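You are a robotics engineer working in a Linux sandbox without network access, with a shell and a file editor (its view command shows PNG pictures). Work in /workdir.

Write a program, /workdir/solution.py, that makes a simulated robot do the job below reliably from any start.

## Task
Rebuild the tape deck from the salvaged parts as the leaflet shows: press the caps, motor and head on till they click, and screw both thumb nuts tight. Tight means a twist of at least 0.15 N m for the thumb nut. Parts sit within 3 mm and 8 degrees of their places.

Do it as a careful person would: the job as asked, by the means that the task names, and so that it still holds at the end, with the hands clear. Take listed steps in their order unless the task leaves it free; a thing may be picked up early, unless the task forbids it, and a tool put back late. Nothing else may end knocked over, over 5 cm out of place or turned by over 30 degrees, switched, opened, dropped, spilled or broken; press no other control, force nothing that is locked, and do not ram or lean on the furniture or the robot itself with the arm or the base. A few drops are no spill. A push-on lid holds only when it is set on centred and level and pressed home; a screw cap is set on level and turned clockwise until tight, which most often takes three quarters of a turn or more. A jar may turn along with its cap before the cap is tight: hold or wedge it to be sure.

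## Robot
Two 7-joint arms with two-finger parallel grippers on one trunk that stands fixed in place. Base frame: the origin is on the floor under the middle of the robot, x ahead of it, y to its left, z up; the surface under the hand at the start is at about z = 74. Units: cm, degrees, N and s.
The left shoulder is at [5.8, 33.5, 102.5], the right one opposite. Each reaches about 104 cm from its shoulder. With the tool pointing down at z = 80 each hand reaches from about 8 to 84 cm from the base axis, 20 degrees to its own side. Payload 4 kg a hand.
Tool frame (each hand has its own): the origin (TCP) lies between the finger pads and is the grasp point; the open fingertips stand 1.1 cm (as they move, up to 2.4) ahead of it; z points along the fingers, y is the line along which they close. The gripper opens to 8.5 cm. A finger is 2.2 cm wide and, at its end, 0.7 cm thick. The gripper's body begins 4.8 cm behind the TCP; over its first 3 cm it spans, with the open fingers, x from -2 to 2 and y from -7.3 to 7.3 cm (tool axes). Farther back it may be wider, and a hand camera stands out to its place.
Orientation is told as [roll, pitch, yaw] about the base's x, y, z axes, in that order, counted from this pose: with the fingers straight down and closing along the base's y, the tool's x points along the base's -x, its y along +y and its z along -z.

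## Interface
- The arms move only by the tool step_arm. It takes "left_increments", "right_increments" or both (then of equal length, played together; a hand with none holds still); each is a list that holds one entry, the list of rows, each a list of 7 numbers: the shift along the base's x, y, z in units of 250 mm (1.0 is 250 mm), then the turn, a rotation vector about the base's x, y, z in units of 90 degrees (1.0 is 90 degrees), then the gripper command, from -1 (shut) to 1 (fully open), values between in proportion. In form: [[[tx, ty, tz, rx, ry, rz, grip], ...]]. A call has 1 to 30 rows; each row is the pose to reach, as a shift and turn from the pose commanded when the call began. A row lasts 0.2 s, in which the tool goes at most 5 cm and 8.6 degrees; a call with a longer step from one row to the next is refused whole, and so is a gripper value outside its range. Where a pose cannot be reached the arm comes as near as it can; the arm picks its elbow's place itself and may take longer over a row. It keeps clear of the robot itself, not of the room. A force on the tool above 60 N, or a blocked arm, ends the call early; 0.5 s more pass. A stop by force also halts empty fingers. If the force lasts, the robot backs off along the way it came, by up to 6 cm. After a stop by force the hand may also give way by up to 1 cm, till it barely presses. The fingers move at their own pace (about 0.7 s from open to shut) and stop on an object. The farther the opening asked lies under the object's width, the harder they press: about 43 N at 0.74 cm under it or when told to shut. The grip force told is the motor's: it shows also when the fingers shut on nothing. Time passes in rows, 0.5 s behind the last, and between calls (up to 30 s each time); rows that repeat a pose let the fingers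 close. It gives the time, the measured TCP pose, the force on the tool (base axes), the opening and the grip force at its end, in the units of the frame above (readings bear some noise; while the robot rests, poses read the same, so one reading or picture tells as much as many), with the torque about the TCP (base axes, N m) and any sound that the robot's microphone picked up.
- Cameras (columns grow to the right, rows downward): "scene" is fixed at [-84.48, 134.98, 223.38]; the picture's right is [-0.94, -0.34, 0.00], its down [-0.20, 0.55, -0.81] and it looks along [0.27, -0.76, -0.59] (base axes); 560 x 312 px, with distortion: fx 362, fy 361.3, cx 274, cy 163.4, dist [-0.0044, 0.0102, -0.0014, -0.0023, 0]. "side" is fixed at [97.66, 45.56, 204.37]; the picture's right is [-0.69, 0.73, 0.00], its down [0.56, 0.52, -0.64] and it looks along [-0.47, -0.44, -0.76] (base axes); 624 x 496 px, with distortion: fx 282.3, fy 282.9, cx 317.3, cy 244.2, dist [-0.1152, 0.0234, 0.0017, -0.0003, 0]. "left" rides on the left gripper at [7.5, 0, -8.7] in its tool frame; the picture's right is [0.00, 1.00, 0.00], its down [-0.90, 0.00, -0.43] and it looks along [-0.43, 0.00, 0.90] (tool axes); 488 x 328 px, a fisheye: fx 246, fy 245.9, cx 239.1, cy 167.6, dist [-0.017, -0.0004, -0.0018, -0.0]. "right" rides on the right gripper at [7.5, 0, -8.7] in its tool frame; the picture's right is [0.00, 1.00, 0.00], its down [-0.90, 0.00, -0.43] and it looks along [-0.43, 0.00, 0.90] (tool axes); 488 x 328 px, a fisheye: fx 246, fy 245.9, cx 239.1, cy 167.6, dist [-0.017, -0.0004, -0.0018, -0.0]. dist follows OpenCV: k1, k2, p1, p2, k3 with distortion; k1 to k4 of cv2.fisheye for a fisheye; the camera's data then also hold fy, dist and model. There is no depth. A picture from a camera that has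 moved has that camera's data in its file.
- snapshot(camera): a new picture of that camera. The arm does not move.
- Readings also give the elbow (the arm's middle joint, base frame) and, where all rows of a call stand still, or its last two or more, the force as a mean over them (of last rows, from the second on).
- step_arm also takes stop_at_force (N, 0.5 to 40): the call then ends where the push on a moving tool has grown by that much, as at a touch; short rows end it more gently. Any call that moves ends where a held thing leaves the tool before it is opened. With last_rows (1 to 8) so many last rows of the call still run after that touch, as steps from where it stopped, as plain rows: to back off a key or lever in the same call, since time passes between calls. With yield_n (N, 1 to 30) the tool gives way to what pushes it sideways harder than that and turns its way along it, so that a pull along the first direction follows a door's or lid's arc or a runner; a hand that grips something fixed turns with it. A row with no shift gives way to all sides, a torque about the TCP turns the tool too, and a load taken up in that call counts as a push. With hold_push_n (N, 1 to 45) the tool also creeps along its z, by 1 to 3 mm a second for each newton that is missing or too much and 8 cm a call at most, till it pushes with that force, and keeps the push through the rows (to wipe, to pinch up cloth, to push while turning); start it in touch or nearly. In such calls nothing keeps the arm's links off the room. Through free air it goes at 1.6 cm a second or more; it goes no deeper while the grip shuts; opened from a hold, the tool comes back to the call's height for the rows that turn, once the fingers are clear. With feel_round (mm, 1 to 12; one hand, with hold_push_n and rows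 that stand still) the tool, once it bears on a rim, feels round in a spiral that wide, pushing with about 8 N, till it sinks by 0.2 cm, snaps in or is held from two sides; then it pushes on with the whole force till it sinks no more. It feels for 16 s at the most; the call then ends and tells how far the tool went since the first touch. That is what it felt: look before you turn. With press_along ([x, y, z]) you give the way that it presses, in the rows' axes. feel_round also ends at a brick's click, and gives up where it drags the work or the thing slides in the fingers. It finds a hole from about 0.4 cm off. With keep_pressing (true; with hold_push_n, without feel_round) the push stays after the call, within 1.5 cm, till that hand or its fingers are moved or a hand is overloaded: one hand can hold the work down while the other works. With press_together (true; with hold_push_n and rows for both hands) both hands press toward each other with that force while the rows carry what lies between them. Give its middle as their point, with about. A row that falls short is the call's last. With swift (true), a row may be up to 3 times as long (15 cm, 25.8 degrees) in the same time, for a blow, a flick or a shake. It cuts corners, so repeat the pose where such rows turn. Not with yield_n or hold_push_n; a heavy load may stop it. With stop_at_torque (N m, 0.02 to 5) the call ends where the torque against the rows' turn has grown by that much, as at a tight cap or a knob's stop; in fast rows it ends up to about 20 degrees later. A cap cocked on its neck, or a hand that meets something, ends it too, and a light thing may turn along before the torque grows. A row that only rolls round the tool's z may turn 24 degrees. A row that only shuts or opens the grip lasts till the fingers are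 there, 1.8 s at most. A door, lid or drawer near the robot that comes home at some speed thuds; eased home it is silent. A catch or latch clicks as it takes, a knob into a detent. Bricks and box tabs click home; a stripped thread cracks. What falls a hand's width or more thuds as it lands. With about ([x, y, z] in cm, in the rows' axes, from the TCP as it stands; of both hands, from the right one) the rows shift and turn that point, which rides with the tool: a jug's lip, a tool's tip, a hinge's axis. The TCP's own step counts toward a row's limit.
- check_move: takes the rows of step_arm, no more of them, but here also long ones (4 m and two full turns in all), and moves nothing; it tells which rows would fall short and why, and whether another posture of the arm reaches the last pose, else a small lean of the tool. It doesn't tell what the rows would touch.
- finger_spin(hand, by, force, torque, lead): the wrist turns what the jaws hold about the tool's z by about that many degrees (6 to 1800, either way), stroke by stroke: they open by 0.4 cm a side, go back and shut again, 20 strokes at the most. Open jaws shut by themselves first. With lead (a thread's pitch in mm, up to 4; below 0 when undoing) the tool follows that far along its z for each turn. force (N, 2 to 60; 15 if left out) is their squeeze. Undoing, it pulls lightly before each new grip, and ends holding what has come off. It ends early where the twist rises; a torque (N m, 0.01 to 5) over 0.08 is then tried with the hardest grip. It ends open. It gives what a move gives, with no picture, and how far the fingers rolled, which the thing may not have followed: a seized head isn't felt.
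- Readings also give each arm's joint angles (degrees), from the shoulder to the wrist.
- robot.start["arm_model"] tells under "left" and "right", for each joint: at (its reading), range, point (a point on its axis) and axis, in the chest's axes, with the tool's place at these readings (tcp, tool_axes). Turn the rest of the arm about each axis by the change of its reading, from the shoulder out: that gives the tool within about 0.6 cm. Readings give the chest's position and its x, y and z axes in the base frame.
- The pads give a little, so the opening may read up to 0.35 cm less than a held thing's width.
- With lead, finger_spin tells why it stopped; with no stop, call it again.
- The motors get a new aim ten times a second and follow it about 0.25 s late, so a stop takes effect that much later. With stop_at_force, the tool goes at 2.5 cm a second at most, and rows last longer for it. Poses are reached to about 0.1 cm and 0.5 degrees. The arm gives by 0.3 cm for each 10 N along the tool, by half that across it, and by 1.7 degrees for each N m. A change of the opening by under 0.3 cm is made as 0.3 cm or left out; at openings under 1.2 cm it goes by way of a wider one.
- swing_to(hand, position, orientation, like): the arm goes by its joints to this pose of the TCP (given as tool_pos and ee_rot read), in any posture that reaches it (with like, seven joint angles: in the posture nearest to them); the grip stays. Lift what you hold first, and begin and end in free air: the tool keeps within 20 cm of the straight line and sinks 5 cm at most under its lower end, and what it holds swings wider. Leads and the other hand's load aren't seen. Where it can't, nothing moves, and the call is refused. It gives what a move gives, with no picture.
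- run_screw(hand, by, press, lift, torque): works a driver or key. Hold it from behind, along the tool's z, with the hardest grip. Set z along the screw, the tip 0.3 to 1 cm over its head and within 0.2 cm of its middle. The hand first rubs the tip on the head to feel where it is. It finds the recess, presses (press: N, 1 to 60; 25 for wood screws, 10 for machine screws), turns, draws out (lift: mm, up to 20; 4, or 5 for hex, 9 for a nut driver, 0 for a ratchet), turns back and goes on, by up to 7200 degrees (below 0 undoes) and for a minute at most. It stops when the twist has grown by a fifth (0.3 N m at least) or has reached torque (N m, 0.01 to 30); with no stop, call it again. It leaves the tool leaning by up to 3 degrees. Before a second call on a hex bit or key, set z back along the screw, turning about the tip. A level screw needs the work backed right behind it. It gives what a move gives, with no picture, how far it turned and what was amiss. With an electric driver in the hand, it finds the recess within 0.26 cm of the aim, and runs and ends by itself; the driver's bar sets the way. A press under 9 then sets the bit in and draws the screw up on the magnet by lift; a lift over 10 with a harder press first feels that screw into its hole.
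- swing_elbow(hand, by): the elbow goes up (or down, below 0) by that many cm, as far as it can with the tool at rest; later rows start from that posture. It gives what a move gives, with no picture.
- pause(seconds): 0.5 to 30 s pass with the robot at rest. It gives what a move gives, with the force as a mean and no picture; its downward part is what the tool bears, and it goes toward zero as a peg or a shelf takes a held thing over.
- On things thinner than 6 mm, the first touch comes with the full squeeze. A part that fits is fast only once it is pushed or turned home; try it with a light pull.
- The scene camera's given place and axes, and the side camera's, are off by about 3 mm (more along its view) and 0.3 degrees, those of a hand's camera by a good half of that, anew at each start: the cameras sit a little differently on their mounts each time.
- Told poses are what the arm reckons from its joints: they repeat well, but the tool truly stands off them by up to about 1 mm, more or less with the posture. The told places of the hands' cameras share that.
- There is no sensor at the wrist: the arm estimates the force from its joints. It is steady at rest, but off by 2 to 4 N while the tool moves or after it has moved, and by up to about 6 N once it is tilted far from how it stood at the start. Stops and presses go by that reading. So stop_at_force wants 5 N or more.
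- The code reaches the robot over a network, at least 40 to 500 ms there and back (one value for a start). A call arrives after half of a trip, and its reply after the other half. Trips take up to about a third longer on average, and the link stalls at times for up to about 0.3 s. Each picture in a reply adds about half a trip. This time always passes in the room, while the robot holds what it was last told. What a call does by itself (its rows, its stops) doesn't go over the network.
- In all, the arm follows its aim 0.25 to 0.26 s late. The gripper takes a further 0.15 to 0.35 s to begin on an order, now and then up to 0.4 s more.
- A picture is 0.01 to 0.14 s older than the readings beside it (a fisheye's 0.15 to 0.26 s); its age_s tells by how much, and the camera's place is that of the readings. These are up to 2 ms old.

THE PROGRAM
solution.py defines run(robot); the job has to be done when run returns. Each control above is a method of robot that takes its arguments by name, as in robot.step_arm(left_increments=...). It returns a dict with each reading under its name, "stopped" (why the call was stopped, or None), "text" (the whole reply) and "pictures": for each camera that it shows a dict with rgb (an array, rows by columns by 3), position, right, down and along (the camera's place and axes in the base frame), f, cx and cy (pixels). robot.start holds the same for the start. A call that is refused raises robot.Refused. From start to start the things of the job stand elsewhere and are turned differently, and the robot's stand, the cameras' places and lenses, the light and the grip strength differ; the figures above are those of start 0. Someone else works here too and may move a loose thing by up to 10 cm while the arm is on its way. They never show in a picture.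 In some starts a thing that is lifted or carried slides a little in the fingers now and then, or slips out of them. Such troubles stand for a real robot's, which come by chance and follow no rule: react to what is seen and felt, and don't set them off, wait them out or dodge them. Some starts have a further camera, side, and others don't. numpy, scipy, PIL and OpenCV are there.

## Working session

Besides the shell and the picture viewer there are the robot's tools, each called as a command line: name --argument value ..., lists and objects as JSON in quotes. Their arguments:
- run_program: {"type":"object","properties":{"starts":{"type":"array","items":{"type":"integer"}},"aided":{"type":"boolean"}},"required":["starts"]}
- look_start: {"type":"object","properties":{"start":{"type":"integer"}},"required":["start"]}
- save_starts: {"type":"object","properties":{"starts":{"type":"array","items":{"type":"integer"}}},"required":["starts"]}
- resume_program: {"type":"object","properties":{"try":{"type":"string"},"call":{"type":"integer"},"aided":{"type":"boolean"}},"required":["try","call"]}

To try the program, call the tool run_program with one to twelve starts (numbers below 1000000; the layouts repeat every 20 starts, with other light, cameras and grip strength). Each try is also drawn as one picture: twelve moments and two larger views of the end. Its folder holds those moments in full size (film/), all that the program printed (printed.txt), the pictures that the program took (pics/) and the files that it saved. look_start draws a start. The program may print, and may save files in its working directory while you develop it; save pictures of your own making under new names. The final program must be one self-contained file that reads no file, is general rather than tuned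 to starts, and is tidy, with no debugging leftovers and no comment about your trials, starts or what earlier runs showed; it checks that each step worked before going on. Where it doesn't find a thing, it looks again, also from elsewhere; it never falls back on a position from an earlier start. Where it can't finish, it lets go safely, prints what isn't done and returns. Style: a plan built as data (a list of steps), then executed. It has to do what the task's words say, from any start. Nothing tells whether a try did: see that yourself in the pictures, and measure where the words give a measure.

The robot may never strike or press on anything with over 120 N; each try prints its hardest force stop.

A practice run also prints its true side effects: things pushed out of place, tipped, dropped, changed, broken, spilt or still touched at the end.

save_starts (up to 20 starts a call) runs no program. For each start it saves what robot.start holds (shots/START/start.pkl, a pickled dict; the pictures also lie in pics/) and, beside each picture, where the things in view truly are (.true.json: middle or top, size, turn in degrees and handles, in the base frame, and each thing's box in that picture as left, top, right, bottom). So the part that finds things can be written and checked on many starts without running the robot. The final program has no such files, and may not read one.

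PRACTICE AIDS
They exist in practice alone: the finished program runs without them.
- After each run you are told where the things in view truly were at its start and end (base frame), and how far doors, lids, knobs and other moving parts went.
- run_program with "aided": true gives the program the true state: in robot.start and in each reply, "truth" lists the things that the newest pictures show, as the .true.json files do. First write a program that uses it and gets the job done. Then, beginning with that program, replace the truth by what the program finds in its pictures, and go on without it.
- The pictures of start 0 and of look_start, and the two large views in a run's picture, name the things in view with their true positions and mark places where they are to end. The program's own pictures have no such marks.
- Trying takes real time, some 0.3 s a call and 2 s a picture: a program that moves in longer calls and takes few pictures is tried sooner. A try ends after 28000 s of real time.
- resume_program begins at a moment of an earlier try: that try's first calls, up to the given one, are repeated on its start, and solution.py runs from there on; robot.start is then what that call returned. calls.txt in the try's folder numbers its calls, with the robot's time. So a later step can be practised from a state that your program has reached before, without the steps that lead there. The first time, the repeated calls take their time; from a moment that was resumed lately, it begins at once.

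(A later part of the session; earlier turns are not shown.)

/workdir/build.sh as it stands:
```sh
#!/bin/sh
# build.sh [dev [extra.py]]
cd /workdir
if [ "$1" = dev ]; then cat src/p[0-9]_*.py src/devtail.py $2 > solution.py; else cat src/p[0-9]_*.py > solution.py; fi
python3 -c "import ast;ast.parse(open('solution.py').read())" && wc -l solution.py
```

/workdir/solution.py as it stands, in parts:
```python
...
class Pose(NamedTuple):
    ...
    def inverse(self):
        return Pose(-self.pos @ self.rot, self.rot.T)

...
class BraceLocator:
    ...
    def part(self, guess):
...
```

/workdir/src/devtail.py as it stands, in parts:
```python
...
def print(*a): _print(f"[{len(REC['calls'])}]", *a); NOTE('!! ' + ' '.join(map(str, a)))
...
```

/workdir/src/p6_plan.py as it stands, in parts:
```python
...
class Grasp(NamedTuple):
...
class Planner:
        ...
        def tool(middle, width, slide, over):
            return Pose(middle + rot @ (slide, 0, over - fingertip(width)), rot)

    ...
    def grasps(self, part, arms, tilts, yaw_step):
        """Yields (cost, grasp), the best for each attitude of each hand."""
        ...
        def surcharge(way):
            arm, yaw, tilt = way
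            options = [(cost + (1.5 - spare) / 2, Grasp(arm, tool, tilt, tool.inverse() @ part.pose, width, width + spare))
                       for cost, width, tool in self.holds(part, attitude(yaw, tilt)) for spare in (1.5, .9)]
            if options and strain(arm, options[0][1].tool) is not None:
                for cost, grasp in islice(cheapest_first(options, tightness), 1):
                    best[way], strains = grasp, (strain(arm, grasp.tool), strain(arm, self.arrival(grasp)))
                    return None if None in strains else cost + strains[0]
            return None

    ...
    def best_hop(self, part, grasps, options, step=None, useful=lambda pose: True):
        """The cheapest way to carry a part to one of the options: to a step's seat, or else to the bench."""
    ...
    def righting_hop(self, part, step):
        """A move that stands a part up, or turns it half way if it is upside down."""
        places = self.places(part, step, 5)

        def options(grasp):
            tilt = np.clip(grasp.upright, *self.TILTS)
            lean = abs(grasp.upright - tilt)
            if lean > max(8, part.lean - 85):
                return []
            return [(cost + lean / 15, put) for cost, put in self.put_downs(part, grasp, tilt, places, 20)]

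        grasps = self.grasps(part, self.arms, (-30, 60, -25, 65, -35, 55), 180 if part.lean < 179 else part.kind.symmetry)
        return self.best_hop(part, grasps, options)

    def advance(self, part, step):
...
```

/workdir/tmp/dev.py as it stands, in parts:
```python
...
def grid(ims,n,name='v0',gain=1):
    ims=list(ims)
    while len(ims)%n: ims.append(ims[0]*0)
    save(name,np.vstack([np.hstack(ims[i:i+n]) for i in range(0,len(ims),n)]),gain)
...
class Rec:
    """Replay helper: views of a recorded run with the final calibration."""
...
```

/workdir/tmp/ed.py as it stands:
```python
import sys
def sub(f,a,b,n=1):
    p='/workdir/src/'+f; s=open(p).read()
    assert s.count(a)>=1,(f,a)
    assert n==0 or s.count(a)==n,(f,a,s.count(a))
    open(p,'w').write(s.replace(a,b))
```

View /workdir/runs/026_start90/film.png

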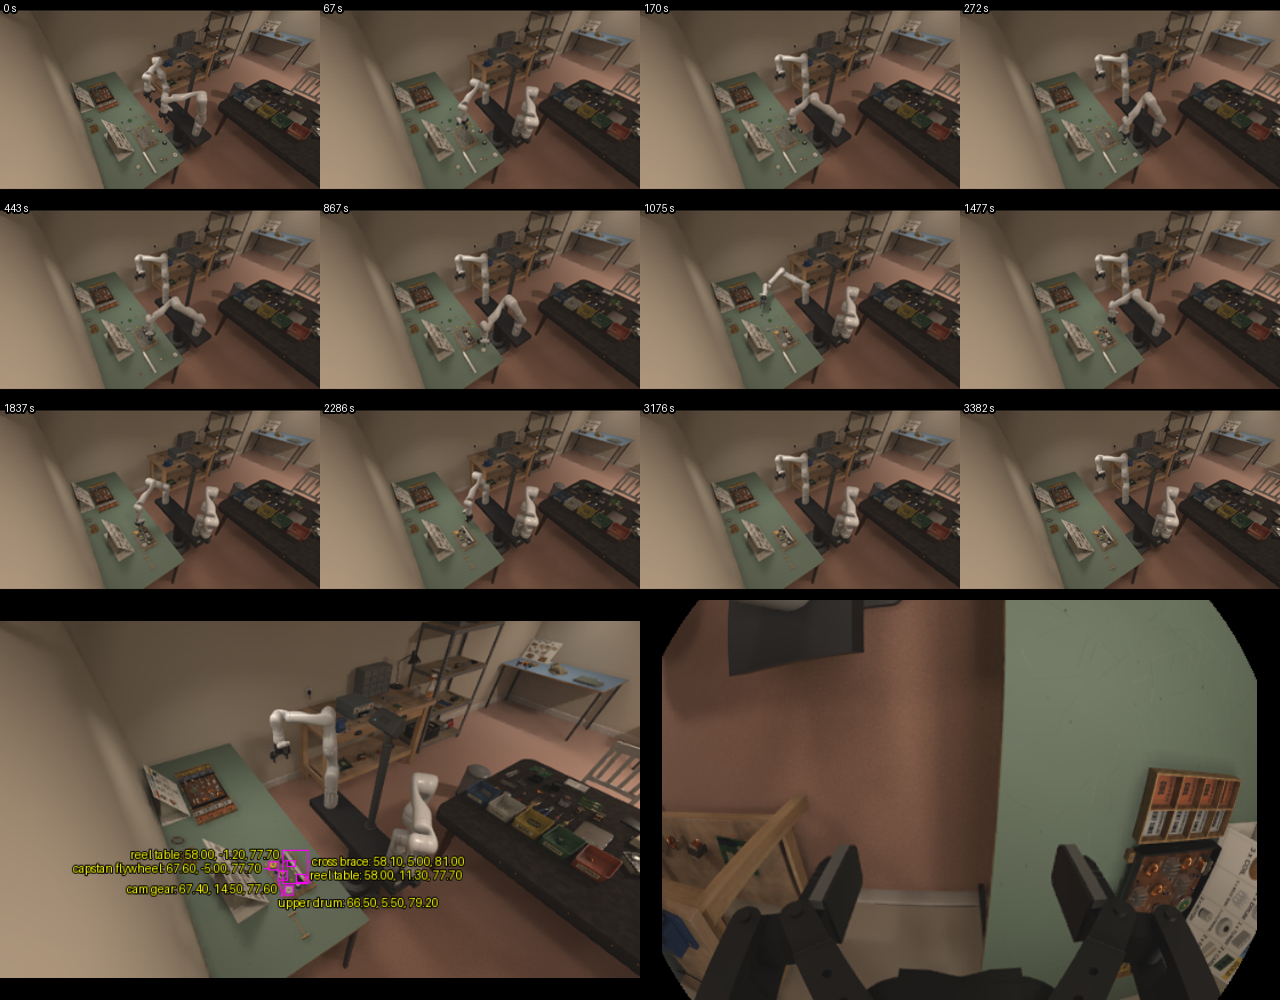

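```bash
cd /workdir/tmp; cat > t1.py <<'E'
from dev import *
r=Rec('026_start90')
ns=[n for n in r.views if 1116<n<=1151]
print(ns)
ims=[]
for n in ns[:7]:
    v=r.views[n]; im=np.ascontiguousarray(np.clip(v.rgb*1.5,0,255).astype(np.uint8)); cv2.putText(im,str(n),(3,12),0,.5,(255,255,0),1); ims.append(im)
grid(ims[:6],3)
for n in range(1095,1160):
    L=r.R['calls'][n-1][2]
    for x in L.get('truth') or []:
        if 'nut' in x['name']: print(n,x['centre'],x['tilt'])
E
python3 t1.py
```

```text
[1120, 1125, 1128, 1131, 1134, 1137, 1140, 1143, 1147, 1151]
```

View /workdir/tmp/v0.png

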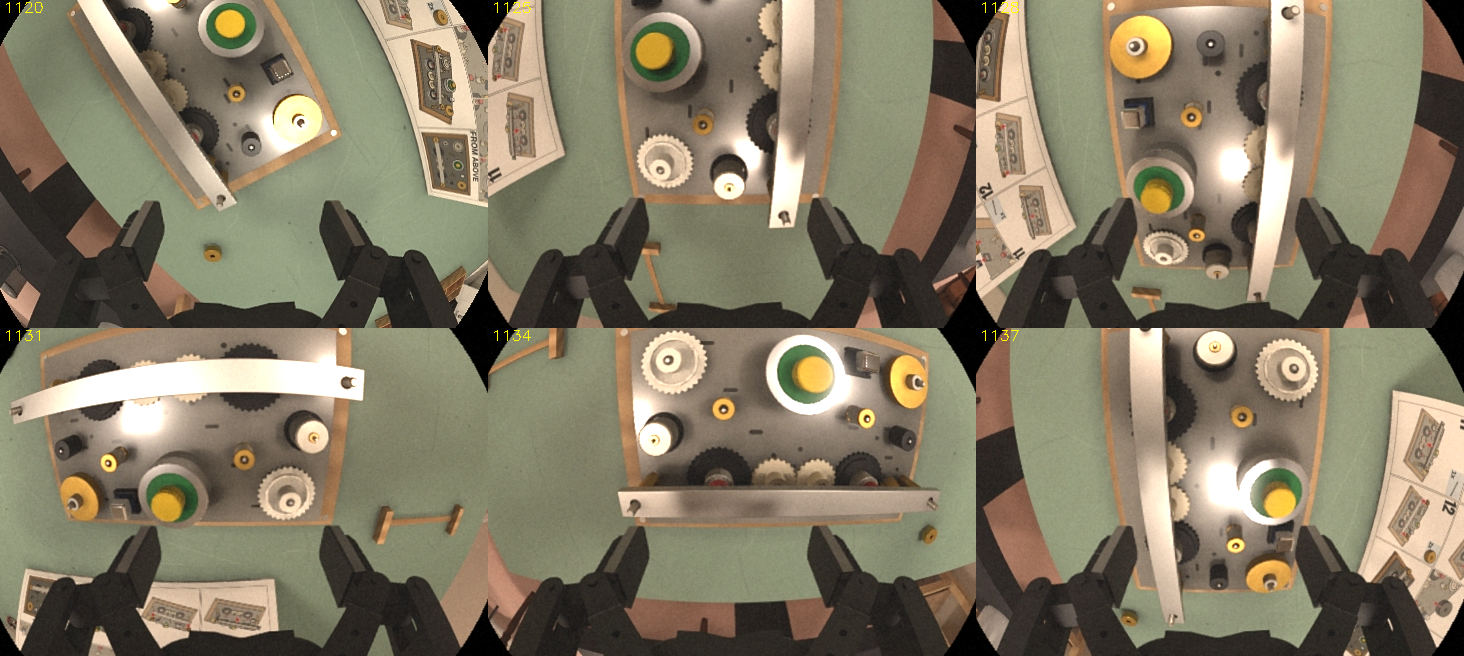

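```bash
cd /workdir; cp -r src src_bak_026; cat src/p2_view.py; ./build.sh; awk 'length>120{print FILENAME": "FNR": "length}' src/p[0-9]_*.py; python3 - <<'E'
import ast,re,collections
s=open('solution.py').read(); t=ast.parse(s)
words=collections.Counter(re.findall(r'[A-Za-z_]\w*',s))
for n in ast.walk(t):
    if isinstance(n,(ast.FunctionDef,ast.ClassDef)) and words[n.name]<2: print('unused def',n.name)
    if isinstance(n,ast.alias) and words[n.asname or n.name]<2: print('unused import',n.name)
    if isinstance(n,ast.Name) and isinstance(n.ctx,ast.Store) and words[n.id]<2: print('unused name',n.id,n.lineno)
    if isinstance(n,ast.Attribute) and isinstance(n.ctx,ast.Store) and words[n.attr]<2: print('unused attr',n.attr,n.lineno)
for f in ast.walk(t):
    if isinstance(f,ast.FunctionDef):
        loads={n.id for n in ast.walk(f) if isinstance(n,ast.Name) and isinstance(n.ctx,ast.Load)}
        for n in ast.walk(f):
            if isinstance(n,ast.Name) and isinstance(n.ctx,ast.Store) and n.id not in loads and n.id!='_': print('local unused',f.name,n.id)
        for a in f.args.args:
            if a.arg not in loads and a.arg!='self': print('arg unused',f.name,a.arg)
E
```

```text
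# ---------------------------------------------------------------- pictures

class Hits(NamedTuple):
    faces: np.ndarray       # 0 for none, else 1 + 3 * solid + axis of the face; negative in a backdrop
    depths: np.ndarray


def cast(eye, rays, solids, backdrop=None):
    """Which face each ray meets first, and how far away."""
    nearest = backdrop.depths.copy() if backdrop else np.full(rays.shape[:-1], np.inf, np.float32)
    faces = -backdrop.faces if backdrop else np.zeros(rays.shape[:-1], np.int16)
    flat = rays.reshape(-1, 3).T
    for number, solid in enumerate(solids):
        origin = ((eye - solid.pose.pos) @ solid.pose.rot).astype(np.float32)
        way = (solid.pose.rot.T.astype(np.float32) @ flat).reshape(3, *nearest.shape)
        half = solid.half.astype(np.float32)
        with np.errstate(divide='ignore', invalid='ignore'):
            spans = {axis: (-origin[axis] / way[axis], half[axis] / np.abs(way[axis]))
                     for axis in ((2,) if solid.round else (0, 1, 2))}
            if solid.round:
                level = way[0] ** 2 + way[1] ** 2
                miss = origin[0] * way[1] - origin[1] * way[0]
                spans[0] = (-(origin[0] * way[0] + origin[1] * way[1]) / level,
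                            np.sqrt(half[0] ** 2 * level - miss ** 2) / level)
            enter = np.max([middle - span for middle, span in spans.values()], axis=0)
            leave = np.min([middle + span for middle, span in spans.values()], axis=0)
            hit = (enter < leave) & (enter > 0) & (enter < nearest)
            for axis, (middle, span) in spans.items():
                faces[hit & (middle - span == enter)] = 1 + 3 * number + axis
        nearest[hit] = enter[hit]
    return Hits(faces, nearest)


def blur(image, sigma):
    return cv2.GaussianBlur(np.asarray(image, np.float32), (0, 0), sigma)


def grow(mask, pixels):
    shape = cv2.getStructuringElement(cv2.MORPH_ELLIPSE, (2 * pixels + 1,) * 2)
    return cv2.dilate(mask.astype(np.uint8), shape) > 0


def shrink(mask, pixels):
    return ~grow(~mask, pixels)


def peak(scores):
    return np.unravel_index(np.argmax(scores), scores.shape)


def lattice(half_x, half_y, step):
    """Level points round the origin; x grows with the rows and y with the columns."""
    x, y = (np.arange(-round(half / step), round(half / step) + 1) * step for half in (half_x, half_y))
    return np.stack(np.broadcast_arrays(x[:, None], y[None], 0.), -1)


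class Camera:
    """A hand's fisheye, with the correction to its told mount and the tint that it gives the bench."""

    def __init__(self, picture):
        self.focal = np.array([picture['f'], picture['fy']])
        self.centre = np.array([picture['cx'], picture['cy']])
        self.series = np.r_[np.array(picture['dist'])[3::-1], 1.]
        self.mount = np.zeros(6)
        self.tint = None
        rows, columns = picture['rgb'].shape[:2]
        offsets = (np.stack(np.meshgrid(np.arange(columns), np.arange(rows)), -1) - self.centre) / self.focal
        angle = bent = np.maximum(np.linalg.norm(offsets, axis=-1), 1e-9)
        for _ in range(6):
            angle = bent / np.polyval(self.series, angle ** 2)
        self.rays = np.dstack([offsets * (np.sin(angle) / bent)[..., None], np.cos(angle)]).astype(np.float32)
        self.lit = bent * self.focal[0] < columns / 2 - 8

    def pixels(self, local):
        off = np.maximum(np.hypot(local[..., 0], local[..., 1]), 1e-9)
        angle = np.arctan2(off, local[..., 2])
        scale = angle * np.polyval(self.series, np.minimum(angle, 1.6) ** 2) / off
        return local[..., :2] * scale[..., None] * self.focal + self.centre


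class View:
    """One picture from a hand camera, with the tool's pose and opening when it was taken."""

    def __init__(self, camera, picture, offset, tool, opening):
        self.camera, self.tool, self.opening = camera, tool, opening
        self.rgb = np.asarray(picture['rgb'], np.float32)
        axes = np.array([picture['right'], picture['down'], picture['along']]).T
        self.told = Pose(picture['position'] + offset, Rotation.from_matrix(axes).as_matrix())

    @property
    def pose(self):
        mount = self.camera.mount
        return self.told @ Pose(mount[:3], turn(mount[3:], 1))

    @property
    def eye(self):
        return self.pose.pos

    def pixels(self, points):
        return self.camera.pixels(self.pose.inverse()(points))

    def rays(self, window=np.s_[:, :]):
        return self.camera.rays[window] @ self.pose.rot.T.astype(np.float32)

    def on_level(self, window, z):
        """Where the rays of some pixels meet the height z."""
        rays = self.rays(window)
        return self.eye + rays * ((z - self.eye[2]) / np.minimum(rays[..., 2:], -1e-3))

    def sample(self, image, points, smooth=cv2.INTER_LINEAR):
        at = self.pixels(points).astype(np.float32)
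        return cv2.remap(np.asarray(image, np.float32), at[..., 0], at[..., 1], smooth)

    def window(self, points, margin):
        at = self.pixels(points).reshape(-1, 2)
        size = self.rgb.shape[1::-1]
        low = np.clip(at.min(0) - margin, 0, size).astype(int)
        high = np.clip(at.max(0) + margin + 1, 0, size).astype(int)
        return np.s_[low[1]:high[1], low[0]:high[0]]

    def outline(self, solids):
        """The pixels that these solids cover."""
        covered = np.zeros(self.rgb.shape[:2], bool)
        for solid in solids:
            corners = solid.corners()
            window = self.window((corners[:, None] + corners[None]) / 2, 5)
            if covered[window].size:
                covered[window] |= cast(self.eye, self.rays(window), [solid]).faces > 0
        return covered

    @cached_property
    def clear(self):
        """The pixels that show the room, not the gripper or the lens's rim."""
        lit = self.camera.lit.copy()
        lit[[0, -1]] = False
        return lit & ~grow(self.outline(placed(finger_solids(self.opening) + BODY[:1], self.tool)), 3)

    def sees(self, point):
        return self.sample(self.clear, np.reshape(point, (1, -1, 3)))[0] > .99

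    @cached_property
    def colour(self):
        """Log brightness, red to green and blue to green."""
        red, green, blue = np.log(blur(self.rgb, .8) + 4).transpose(2, 0, 1)
        return np.dstack([green, red - green, blue - green])

    @cached_property
    def tone(self):
        """The colour relative to that of the bare bench round about."""
        bench = self.clear & (np.linalg.norm(self.colour[..., 1:] - self.camera.tint, axis=-1) < .07)
        usual = np.r_[np.median(self.colour[bench, 0]) if bench.any() else 4.6, self.camera.tint]
        bench = shrink(bench & (np.abs(self.colour[..., 0] - usual[0]) < .7), 2)
        near = blur(self.colour * bench[..., None], 10) + .01 * usual
        return (self.colour - near / (blur(bench, 10) + .01)[..., None]).astype(np.float32)

    @cached_property
    def bare(self):
        """The pixels that look like the bare bench."""
        light, red, blue = self.tone.transpose(2, 0, 1)
        return self.clear & (np.hypot(red, blue) < .085) & (light > -.6) & (light < .3)

    def same_as(self, earlier, z):
        """The pixels that show what an earlier view from the same place showed, but for some shade."""
        old, nearby = earlier.sample(earlier.colour, self.on_level(np.s_[:, :], z)), np.ones((3, 3))
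        change = self.colour - np.clip(self.colour, cv2.erode(old, nearby), cv2.dilate(old, nearby))
        return (np.hypot(change[..., 1], change[..., 2]) < .05) & (np.abs(change[..., 0] + .05) < .13)

    def jaw_middle(self):
        """How far along the tool's y the fingers have closed off centre, by their mirror line."""
        step, slack = .03, 20
        flank = lattice(1.5, self.opening / 2 + 1.8, step)[..., ::-1] + (1.1, 0, -1.5)
        edges = np.abs(cv2.Sobel(self.sample(self.colour[..., 0], self.tool(flank)), cv2.CV_32F, 1, 0))
        scores = cv2.matchTemplate(edges, edges[:, ::-1][:, slack:-slack].copy(), cv2.TM_CCOEFF_NORMED)[0]
        return (np.argmax(scores) - slack) * step / 2


def bench_tint(views, z):
    """The commonest tint of what lies below the camera."""
    tints = np.concatenate([view.colour[view.clear & (view.rays()[..., 2] < -.6)
                                        & (view.on_level(np.s_[:, :], z)[..., 0] > 25)][:, 1:]
                            for view in views])
    counts, red, blue = np.histogram2d(*tints.T, bins=200, range=[(-1, 1)] * 2)
    row, column = peak(blur(counts, 1.5))
    return np.array([red[row], blue[column]]) + .005


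# ---------------------------------------------------------------- finding the chassis

def mark_shade(points, marks):
    """1 where the plate's marks are, 0 elsewhere."""
    dx = points[..., 0, None] - marks[:, 0]
    dy = np.maximum(np.abs(points[..., 1, None] - marks[:, 1]) - marks[:, 2], 0)
    edge = np.hypot(dx, dy) - np.where(marks[:, 2] > 0, .175, .225)
    return np.clip(.5 - edge.min(-1) / .2, 0, 1).astype(np.float32)


def match_plate(view, guess):
    """Lays the pattern of marks and sockets over one view near a guess; gives (likeness, pose)."""
    step, slack = .1, 20
    face = lattice(8, 12.5, step)
    pattern = mark_shade(face, MARKS)
    for socket in CHASSIS[2:4]:
        depth = socket._replace(half=socket.half + 9 * UP).distance(face)
        pattern[(depth < 0) & (depth > -.4)] = 1
    pattern = blur(pattern, 1) - blur(pattern, 6)
    light, best = view.colour[..., 0], (0., guess)
    for yaw in np.r_[-6:7:1.5, 174:187:1.5]:
        pose = guess @ Pose(np.zeros(3), turn(UP, yaw))
        points = pose(lattice(8 + slack * step, 12.5 + slack * step, step))
        plate = view.sample(light, points)
        dark = np.clip(blur(plate, 6) - plate, -.1, .3) * shrink(view.sample(view.clear, points) > .99, 6)
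        scores = cv2.matchTemplate(dark.astype(np.float32), pattern, cv2.TM_CCOEFF_NORMED)
        row, column = peak(scores)
        if scores[row, column] > best[0]:
            best = (scores[row, column], Pose(pose([(row - slack) * step, (column - slack) * step, 0]), pose.rot))
    return best


def find_marks(view, deck):
    """The marks that a view shows near where the chassis's pose puts them: (point, pixel) pairs."""
    step, slack, found = .04, 9, []
    light = view.rgb.mean(-1)
    for x, y, long in MARKS:
        patch = deck(lattice(.48 + slack * step, .48 + long + slack * step, step) + (x, y, 0))
        if not view.sees(patch[::8, ::8]).all():
            continue
        shade = blur(mark_shade(lattice(.48, .48 + long, step), np.array([(0, 0, long)])), 1.2)
        scores = cv2.matchTemplate(view.sample(light, patch, cv2.INTER_CUBIC), -shade, cv2.TM_CCOEFF_NORMED)
        row, column = peak(scores)
        if scores[row, column] < .82 or not (0 < row < 2 * slack and 0 < column < 2 * slack):
            continue
        lines = scores[row - 1:row + 2, column], scores[row, column - 1:column + 2]
        fine = [(a - c) / (2 * (a - 2 * b + c)) for a, b, c in lines]
        off = (np.array([row, column]) + fine - slack) * step
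        found.append(((x, y, 0), view.pixels(deck([x + off[0], y + off[1], 0]))))
    return found


def deck_error(view, deck):
    """How far the plate's marks appear from where the chassis's pose puts them."""
    errors = []
    for mark, pixel in find_marks(view, deck):
        here, *beside = view.pixels(deck(mark) + np.array([0 * X, X, Y]) / 10)
        errors.append(np.r_[np.linalg.solve((beside - here).T, pixel - here) / 10, 0])
    return np.median(errors, axis=0) * len(errors) / (len(errors) + 1) if errors else np.zeros(3)


def calibrate(sightings, deck, height_doubt):
    """Fits the chassis's pose and the camera's mount to (view, marks) pairs; gives the pose, or None."""
    sightings = [(view, *map(np.array, zip(*marks))) for view, marks in sightings if len(marks) >= 6]
    if len(sightings) < 4:
        return None
    camera = sightings[0][0].camera
    doubt = np.r_[.16, .16, .3, .17, .17, .17, 9, 9, height_doubt, .1, .1, 9, [.02] * 3 * len(sightings)]

    def moved(values):
        return Pose(deck.pos + values[6:9], turn(values[9:12], 1) @ deck.rot)

    def misfit(values):
        camera.mount = values[:6]
        errors = [view.pixels(moved(values)(points) + wobble) - pixels
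                  for (view, points, pixels), wobble in zip(sightings, values[12:].reshape(-1, 3))]
        errors = np.concatenate(errors).ravel() / .25
        return np.r_[errors / (1 + errors ** 2 / 4) ** .25, values / doubt]

    fit = least_squares(misfit, np.r_[camera.mount, np.zeros(len(doubt) - 6)])
    camera.mount = fit.x[:6]
    if np.median(np.abs(fit.fun[:-len(doubt)])) > 1.5:
        return None
    return Pose(moved(fit.x).pos, turn(UP, bearing(moved(fit.x).rot[:, 0])))
2204 solution.py
src/p6_plan.py: 122: 123
src/p6_plan.py: 232: 122
unused def run
unused def __call__
unused def __matmul__
```

```bash
cd /workdir; python3 - <<'E'
import sys; sys.path.insert(0,'tmp')
from ed import sub
sub('src/p6_plan.py',"""            options = [(cost + (1.5 - spare) / 2, Grasp(arm, tool, tilt, tool.inverse() @ part.pose, width, width + spare))
""","""            options = [(cost + (1.5 - spare) / 2,
                        Grasp(arm, tool, tilt, tool.inverse() @ part.pose, width, width + spare))
""")
sub('src/p6_plan.py',"""        grasps = self.grasps(part, self.arms, (-30, 60, -25, 65, -35, 55), 180 if part.lean < 179 else part.kind.symmetry)
        return self.best_hop(part, grasps, options)
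""","""        yaw_step = 180 if part.lean < 179 else part.kind.symmetry
        return self.best_hop(part, self.grasps(part, self.arms, (-30, 60, -25, 65, -35, 55), yaw_step), options)
""")
E
./build.sh; awk 'length>120' solution.py; python3 -c "import solution"; grep -n "DEV\|open(\|pickle\|truth" solution.py; md5sum solution.py
```

```text
2204 solution.py
            options = [(cost + (1.5 - spare) / 2, Grasp(arm, tool, tilt, tool.inverse() @ part.pose, width, width + spare))
        grasps = self.grasps(part, self.arms, (-30, 60, -25, 65, -35, 55), 180 if part.lean < 179 else part.kind.symmetry)
5a8452d240eb53cd2591b0818643ad5c  solution.py
Traceback (most recent call last):
  File "<stdin>", line 3, in <module>
  File "/workdir/tmp/ed.py", line 3, in sub
    p='/workdir/src/'+f; s=open(p).read()
                           ~~~~^^^
FileNotFoundError: [Errno 2] No such file or directory: '/workdir/src/src/p6_plan.py'
```

```bash
cd /workdir; python3 - <<'E'
import sys; sys.path.insert(0,'tmp')
from ed import sub
sub('p6_plan.py',"""            options = [(cost + (1.5 - spare) / 2, Grasp(arm, tool, tilt, tool.inverse() @ part.pose, width, width + spare))
""","""            options = [(cost + (1.5 - spare) / 2,
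                        Grasp(arm, tool, tilt, tool.inverse() @ part.pose, width, width + spare))
""")
sub('p6_plan.py',"""        grasps = self.grasps(part, self.arms, (-30, 60, -25, 65, -35, 55), 180 if part.lean < 179 else part.kind.symmetry)
        return self.best_hop(part, grasps, options)
""","""        yaw_step = 180 if part.lean < 179 else part.kind.symmetry
        return self.best_hop(part, self.grasps(part, self.arms, (-30, 60, -25, 65, -35, 55), yaw_step), options)
""")
E
./build.sh; awk 'length>120' solution.py; python3 -c "import solution"; grep -n "DEV\|open(\|pickle\|truth" solution.py; md5sum solution.py; ls runs | sed 's/.*start//' | sort -n | uniq | tr '\n' ' '
```

```text
2205 solution.py
03365dd6518c18b8338aa9c90e9adb2f  solution.py
0 1 2 3 4 5 6 7 8 9 10 11 12 13 14 15 16 17 18 19 21 22 24 25 27 28 29 30 32 33 34 37 41 42 43 45 47 49 50 54 56 58 61 62 64 67 69 70 73 75 76 77 78 79 80 81 82 83 84 85 86 87 88 89 90 91 100 101 102 103 104 105 106 107 108 109 110 111 
```

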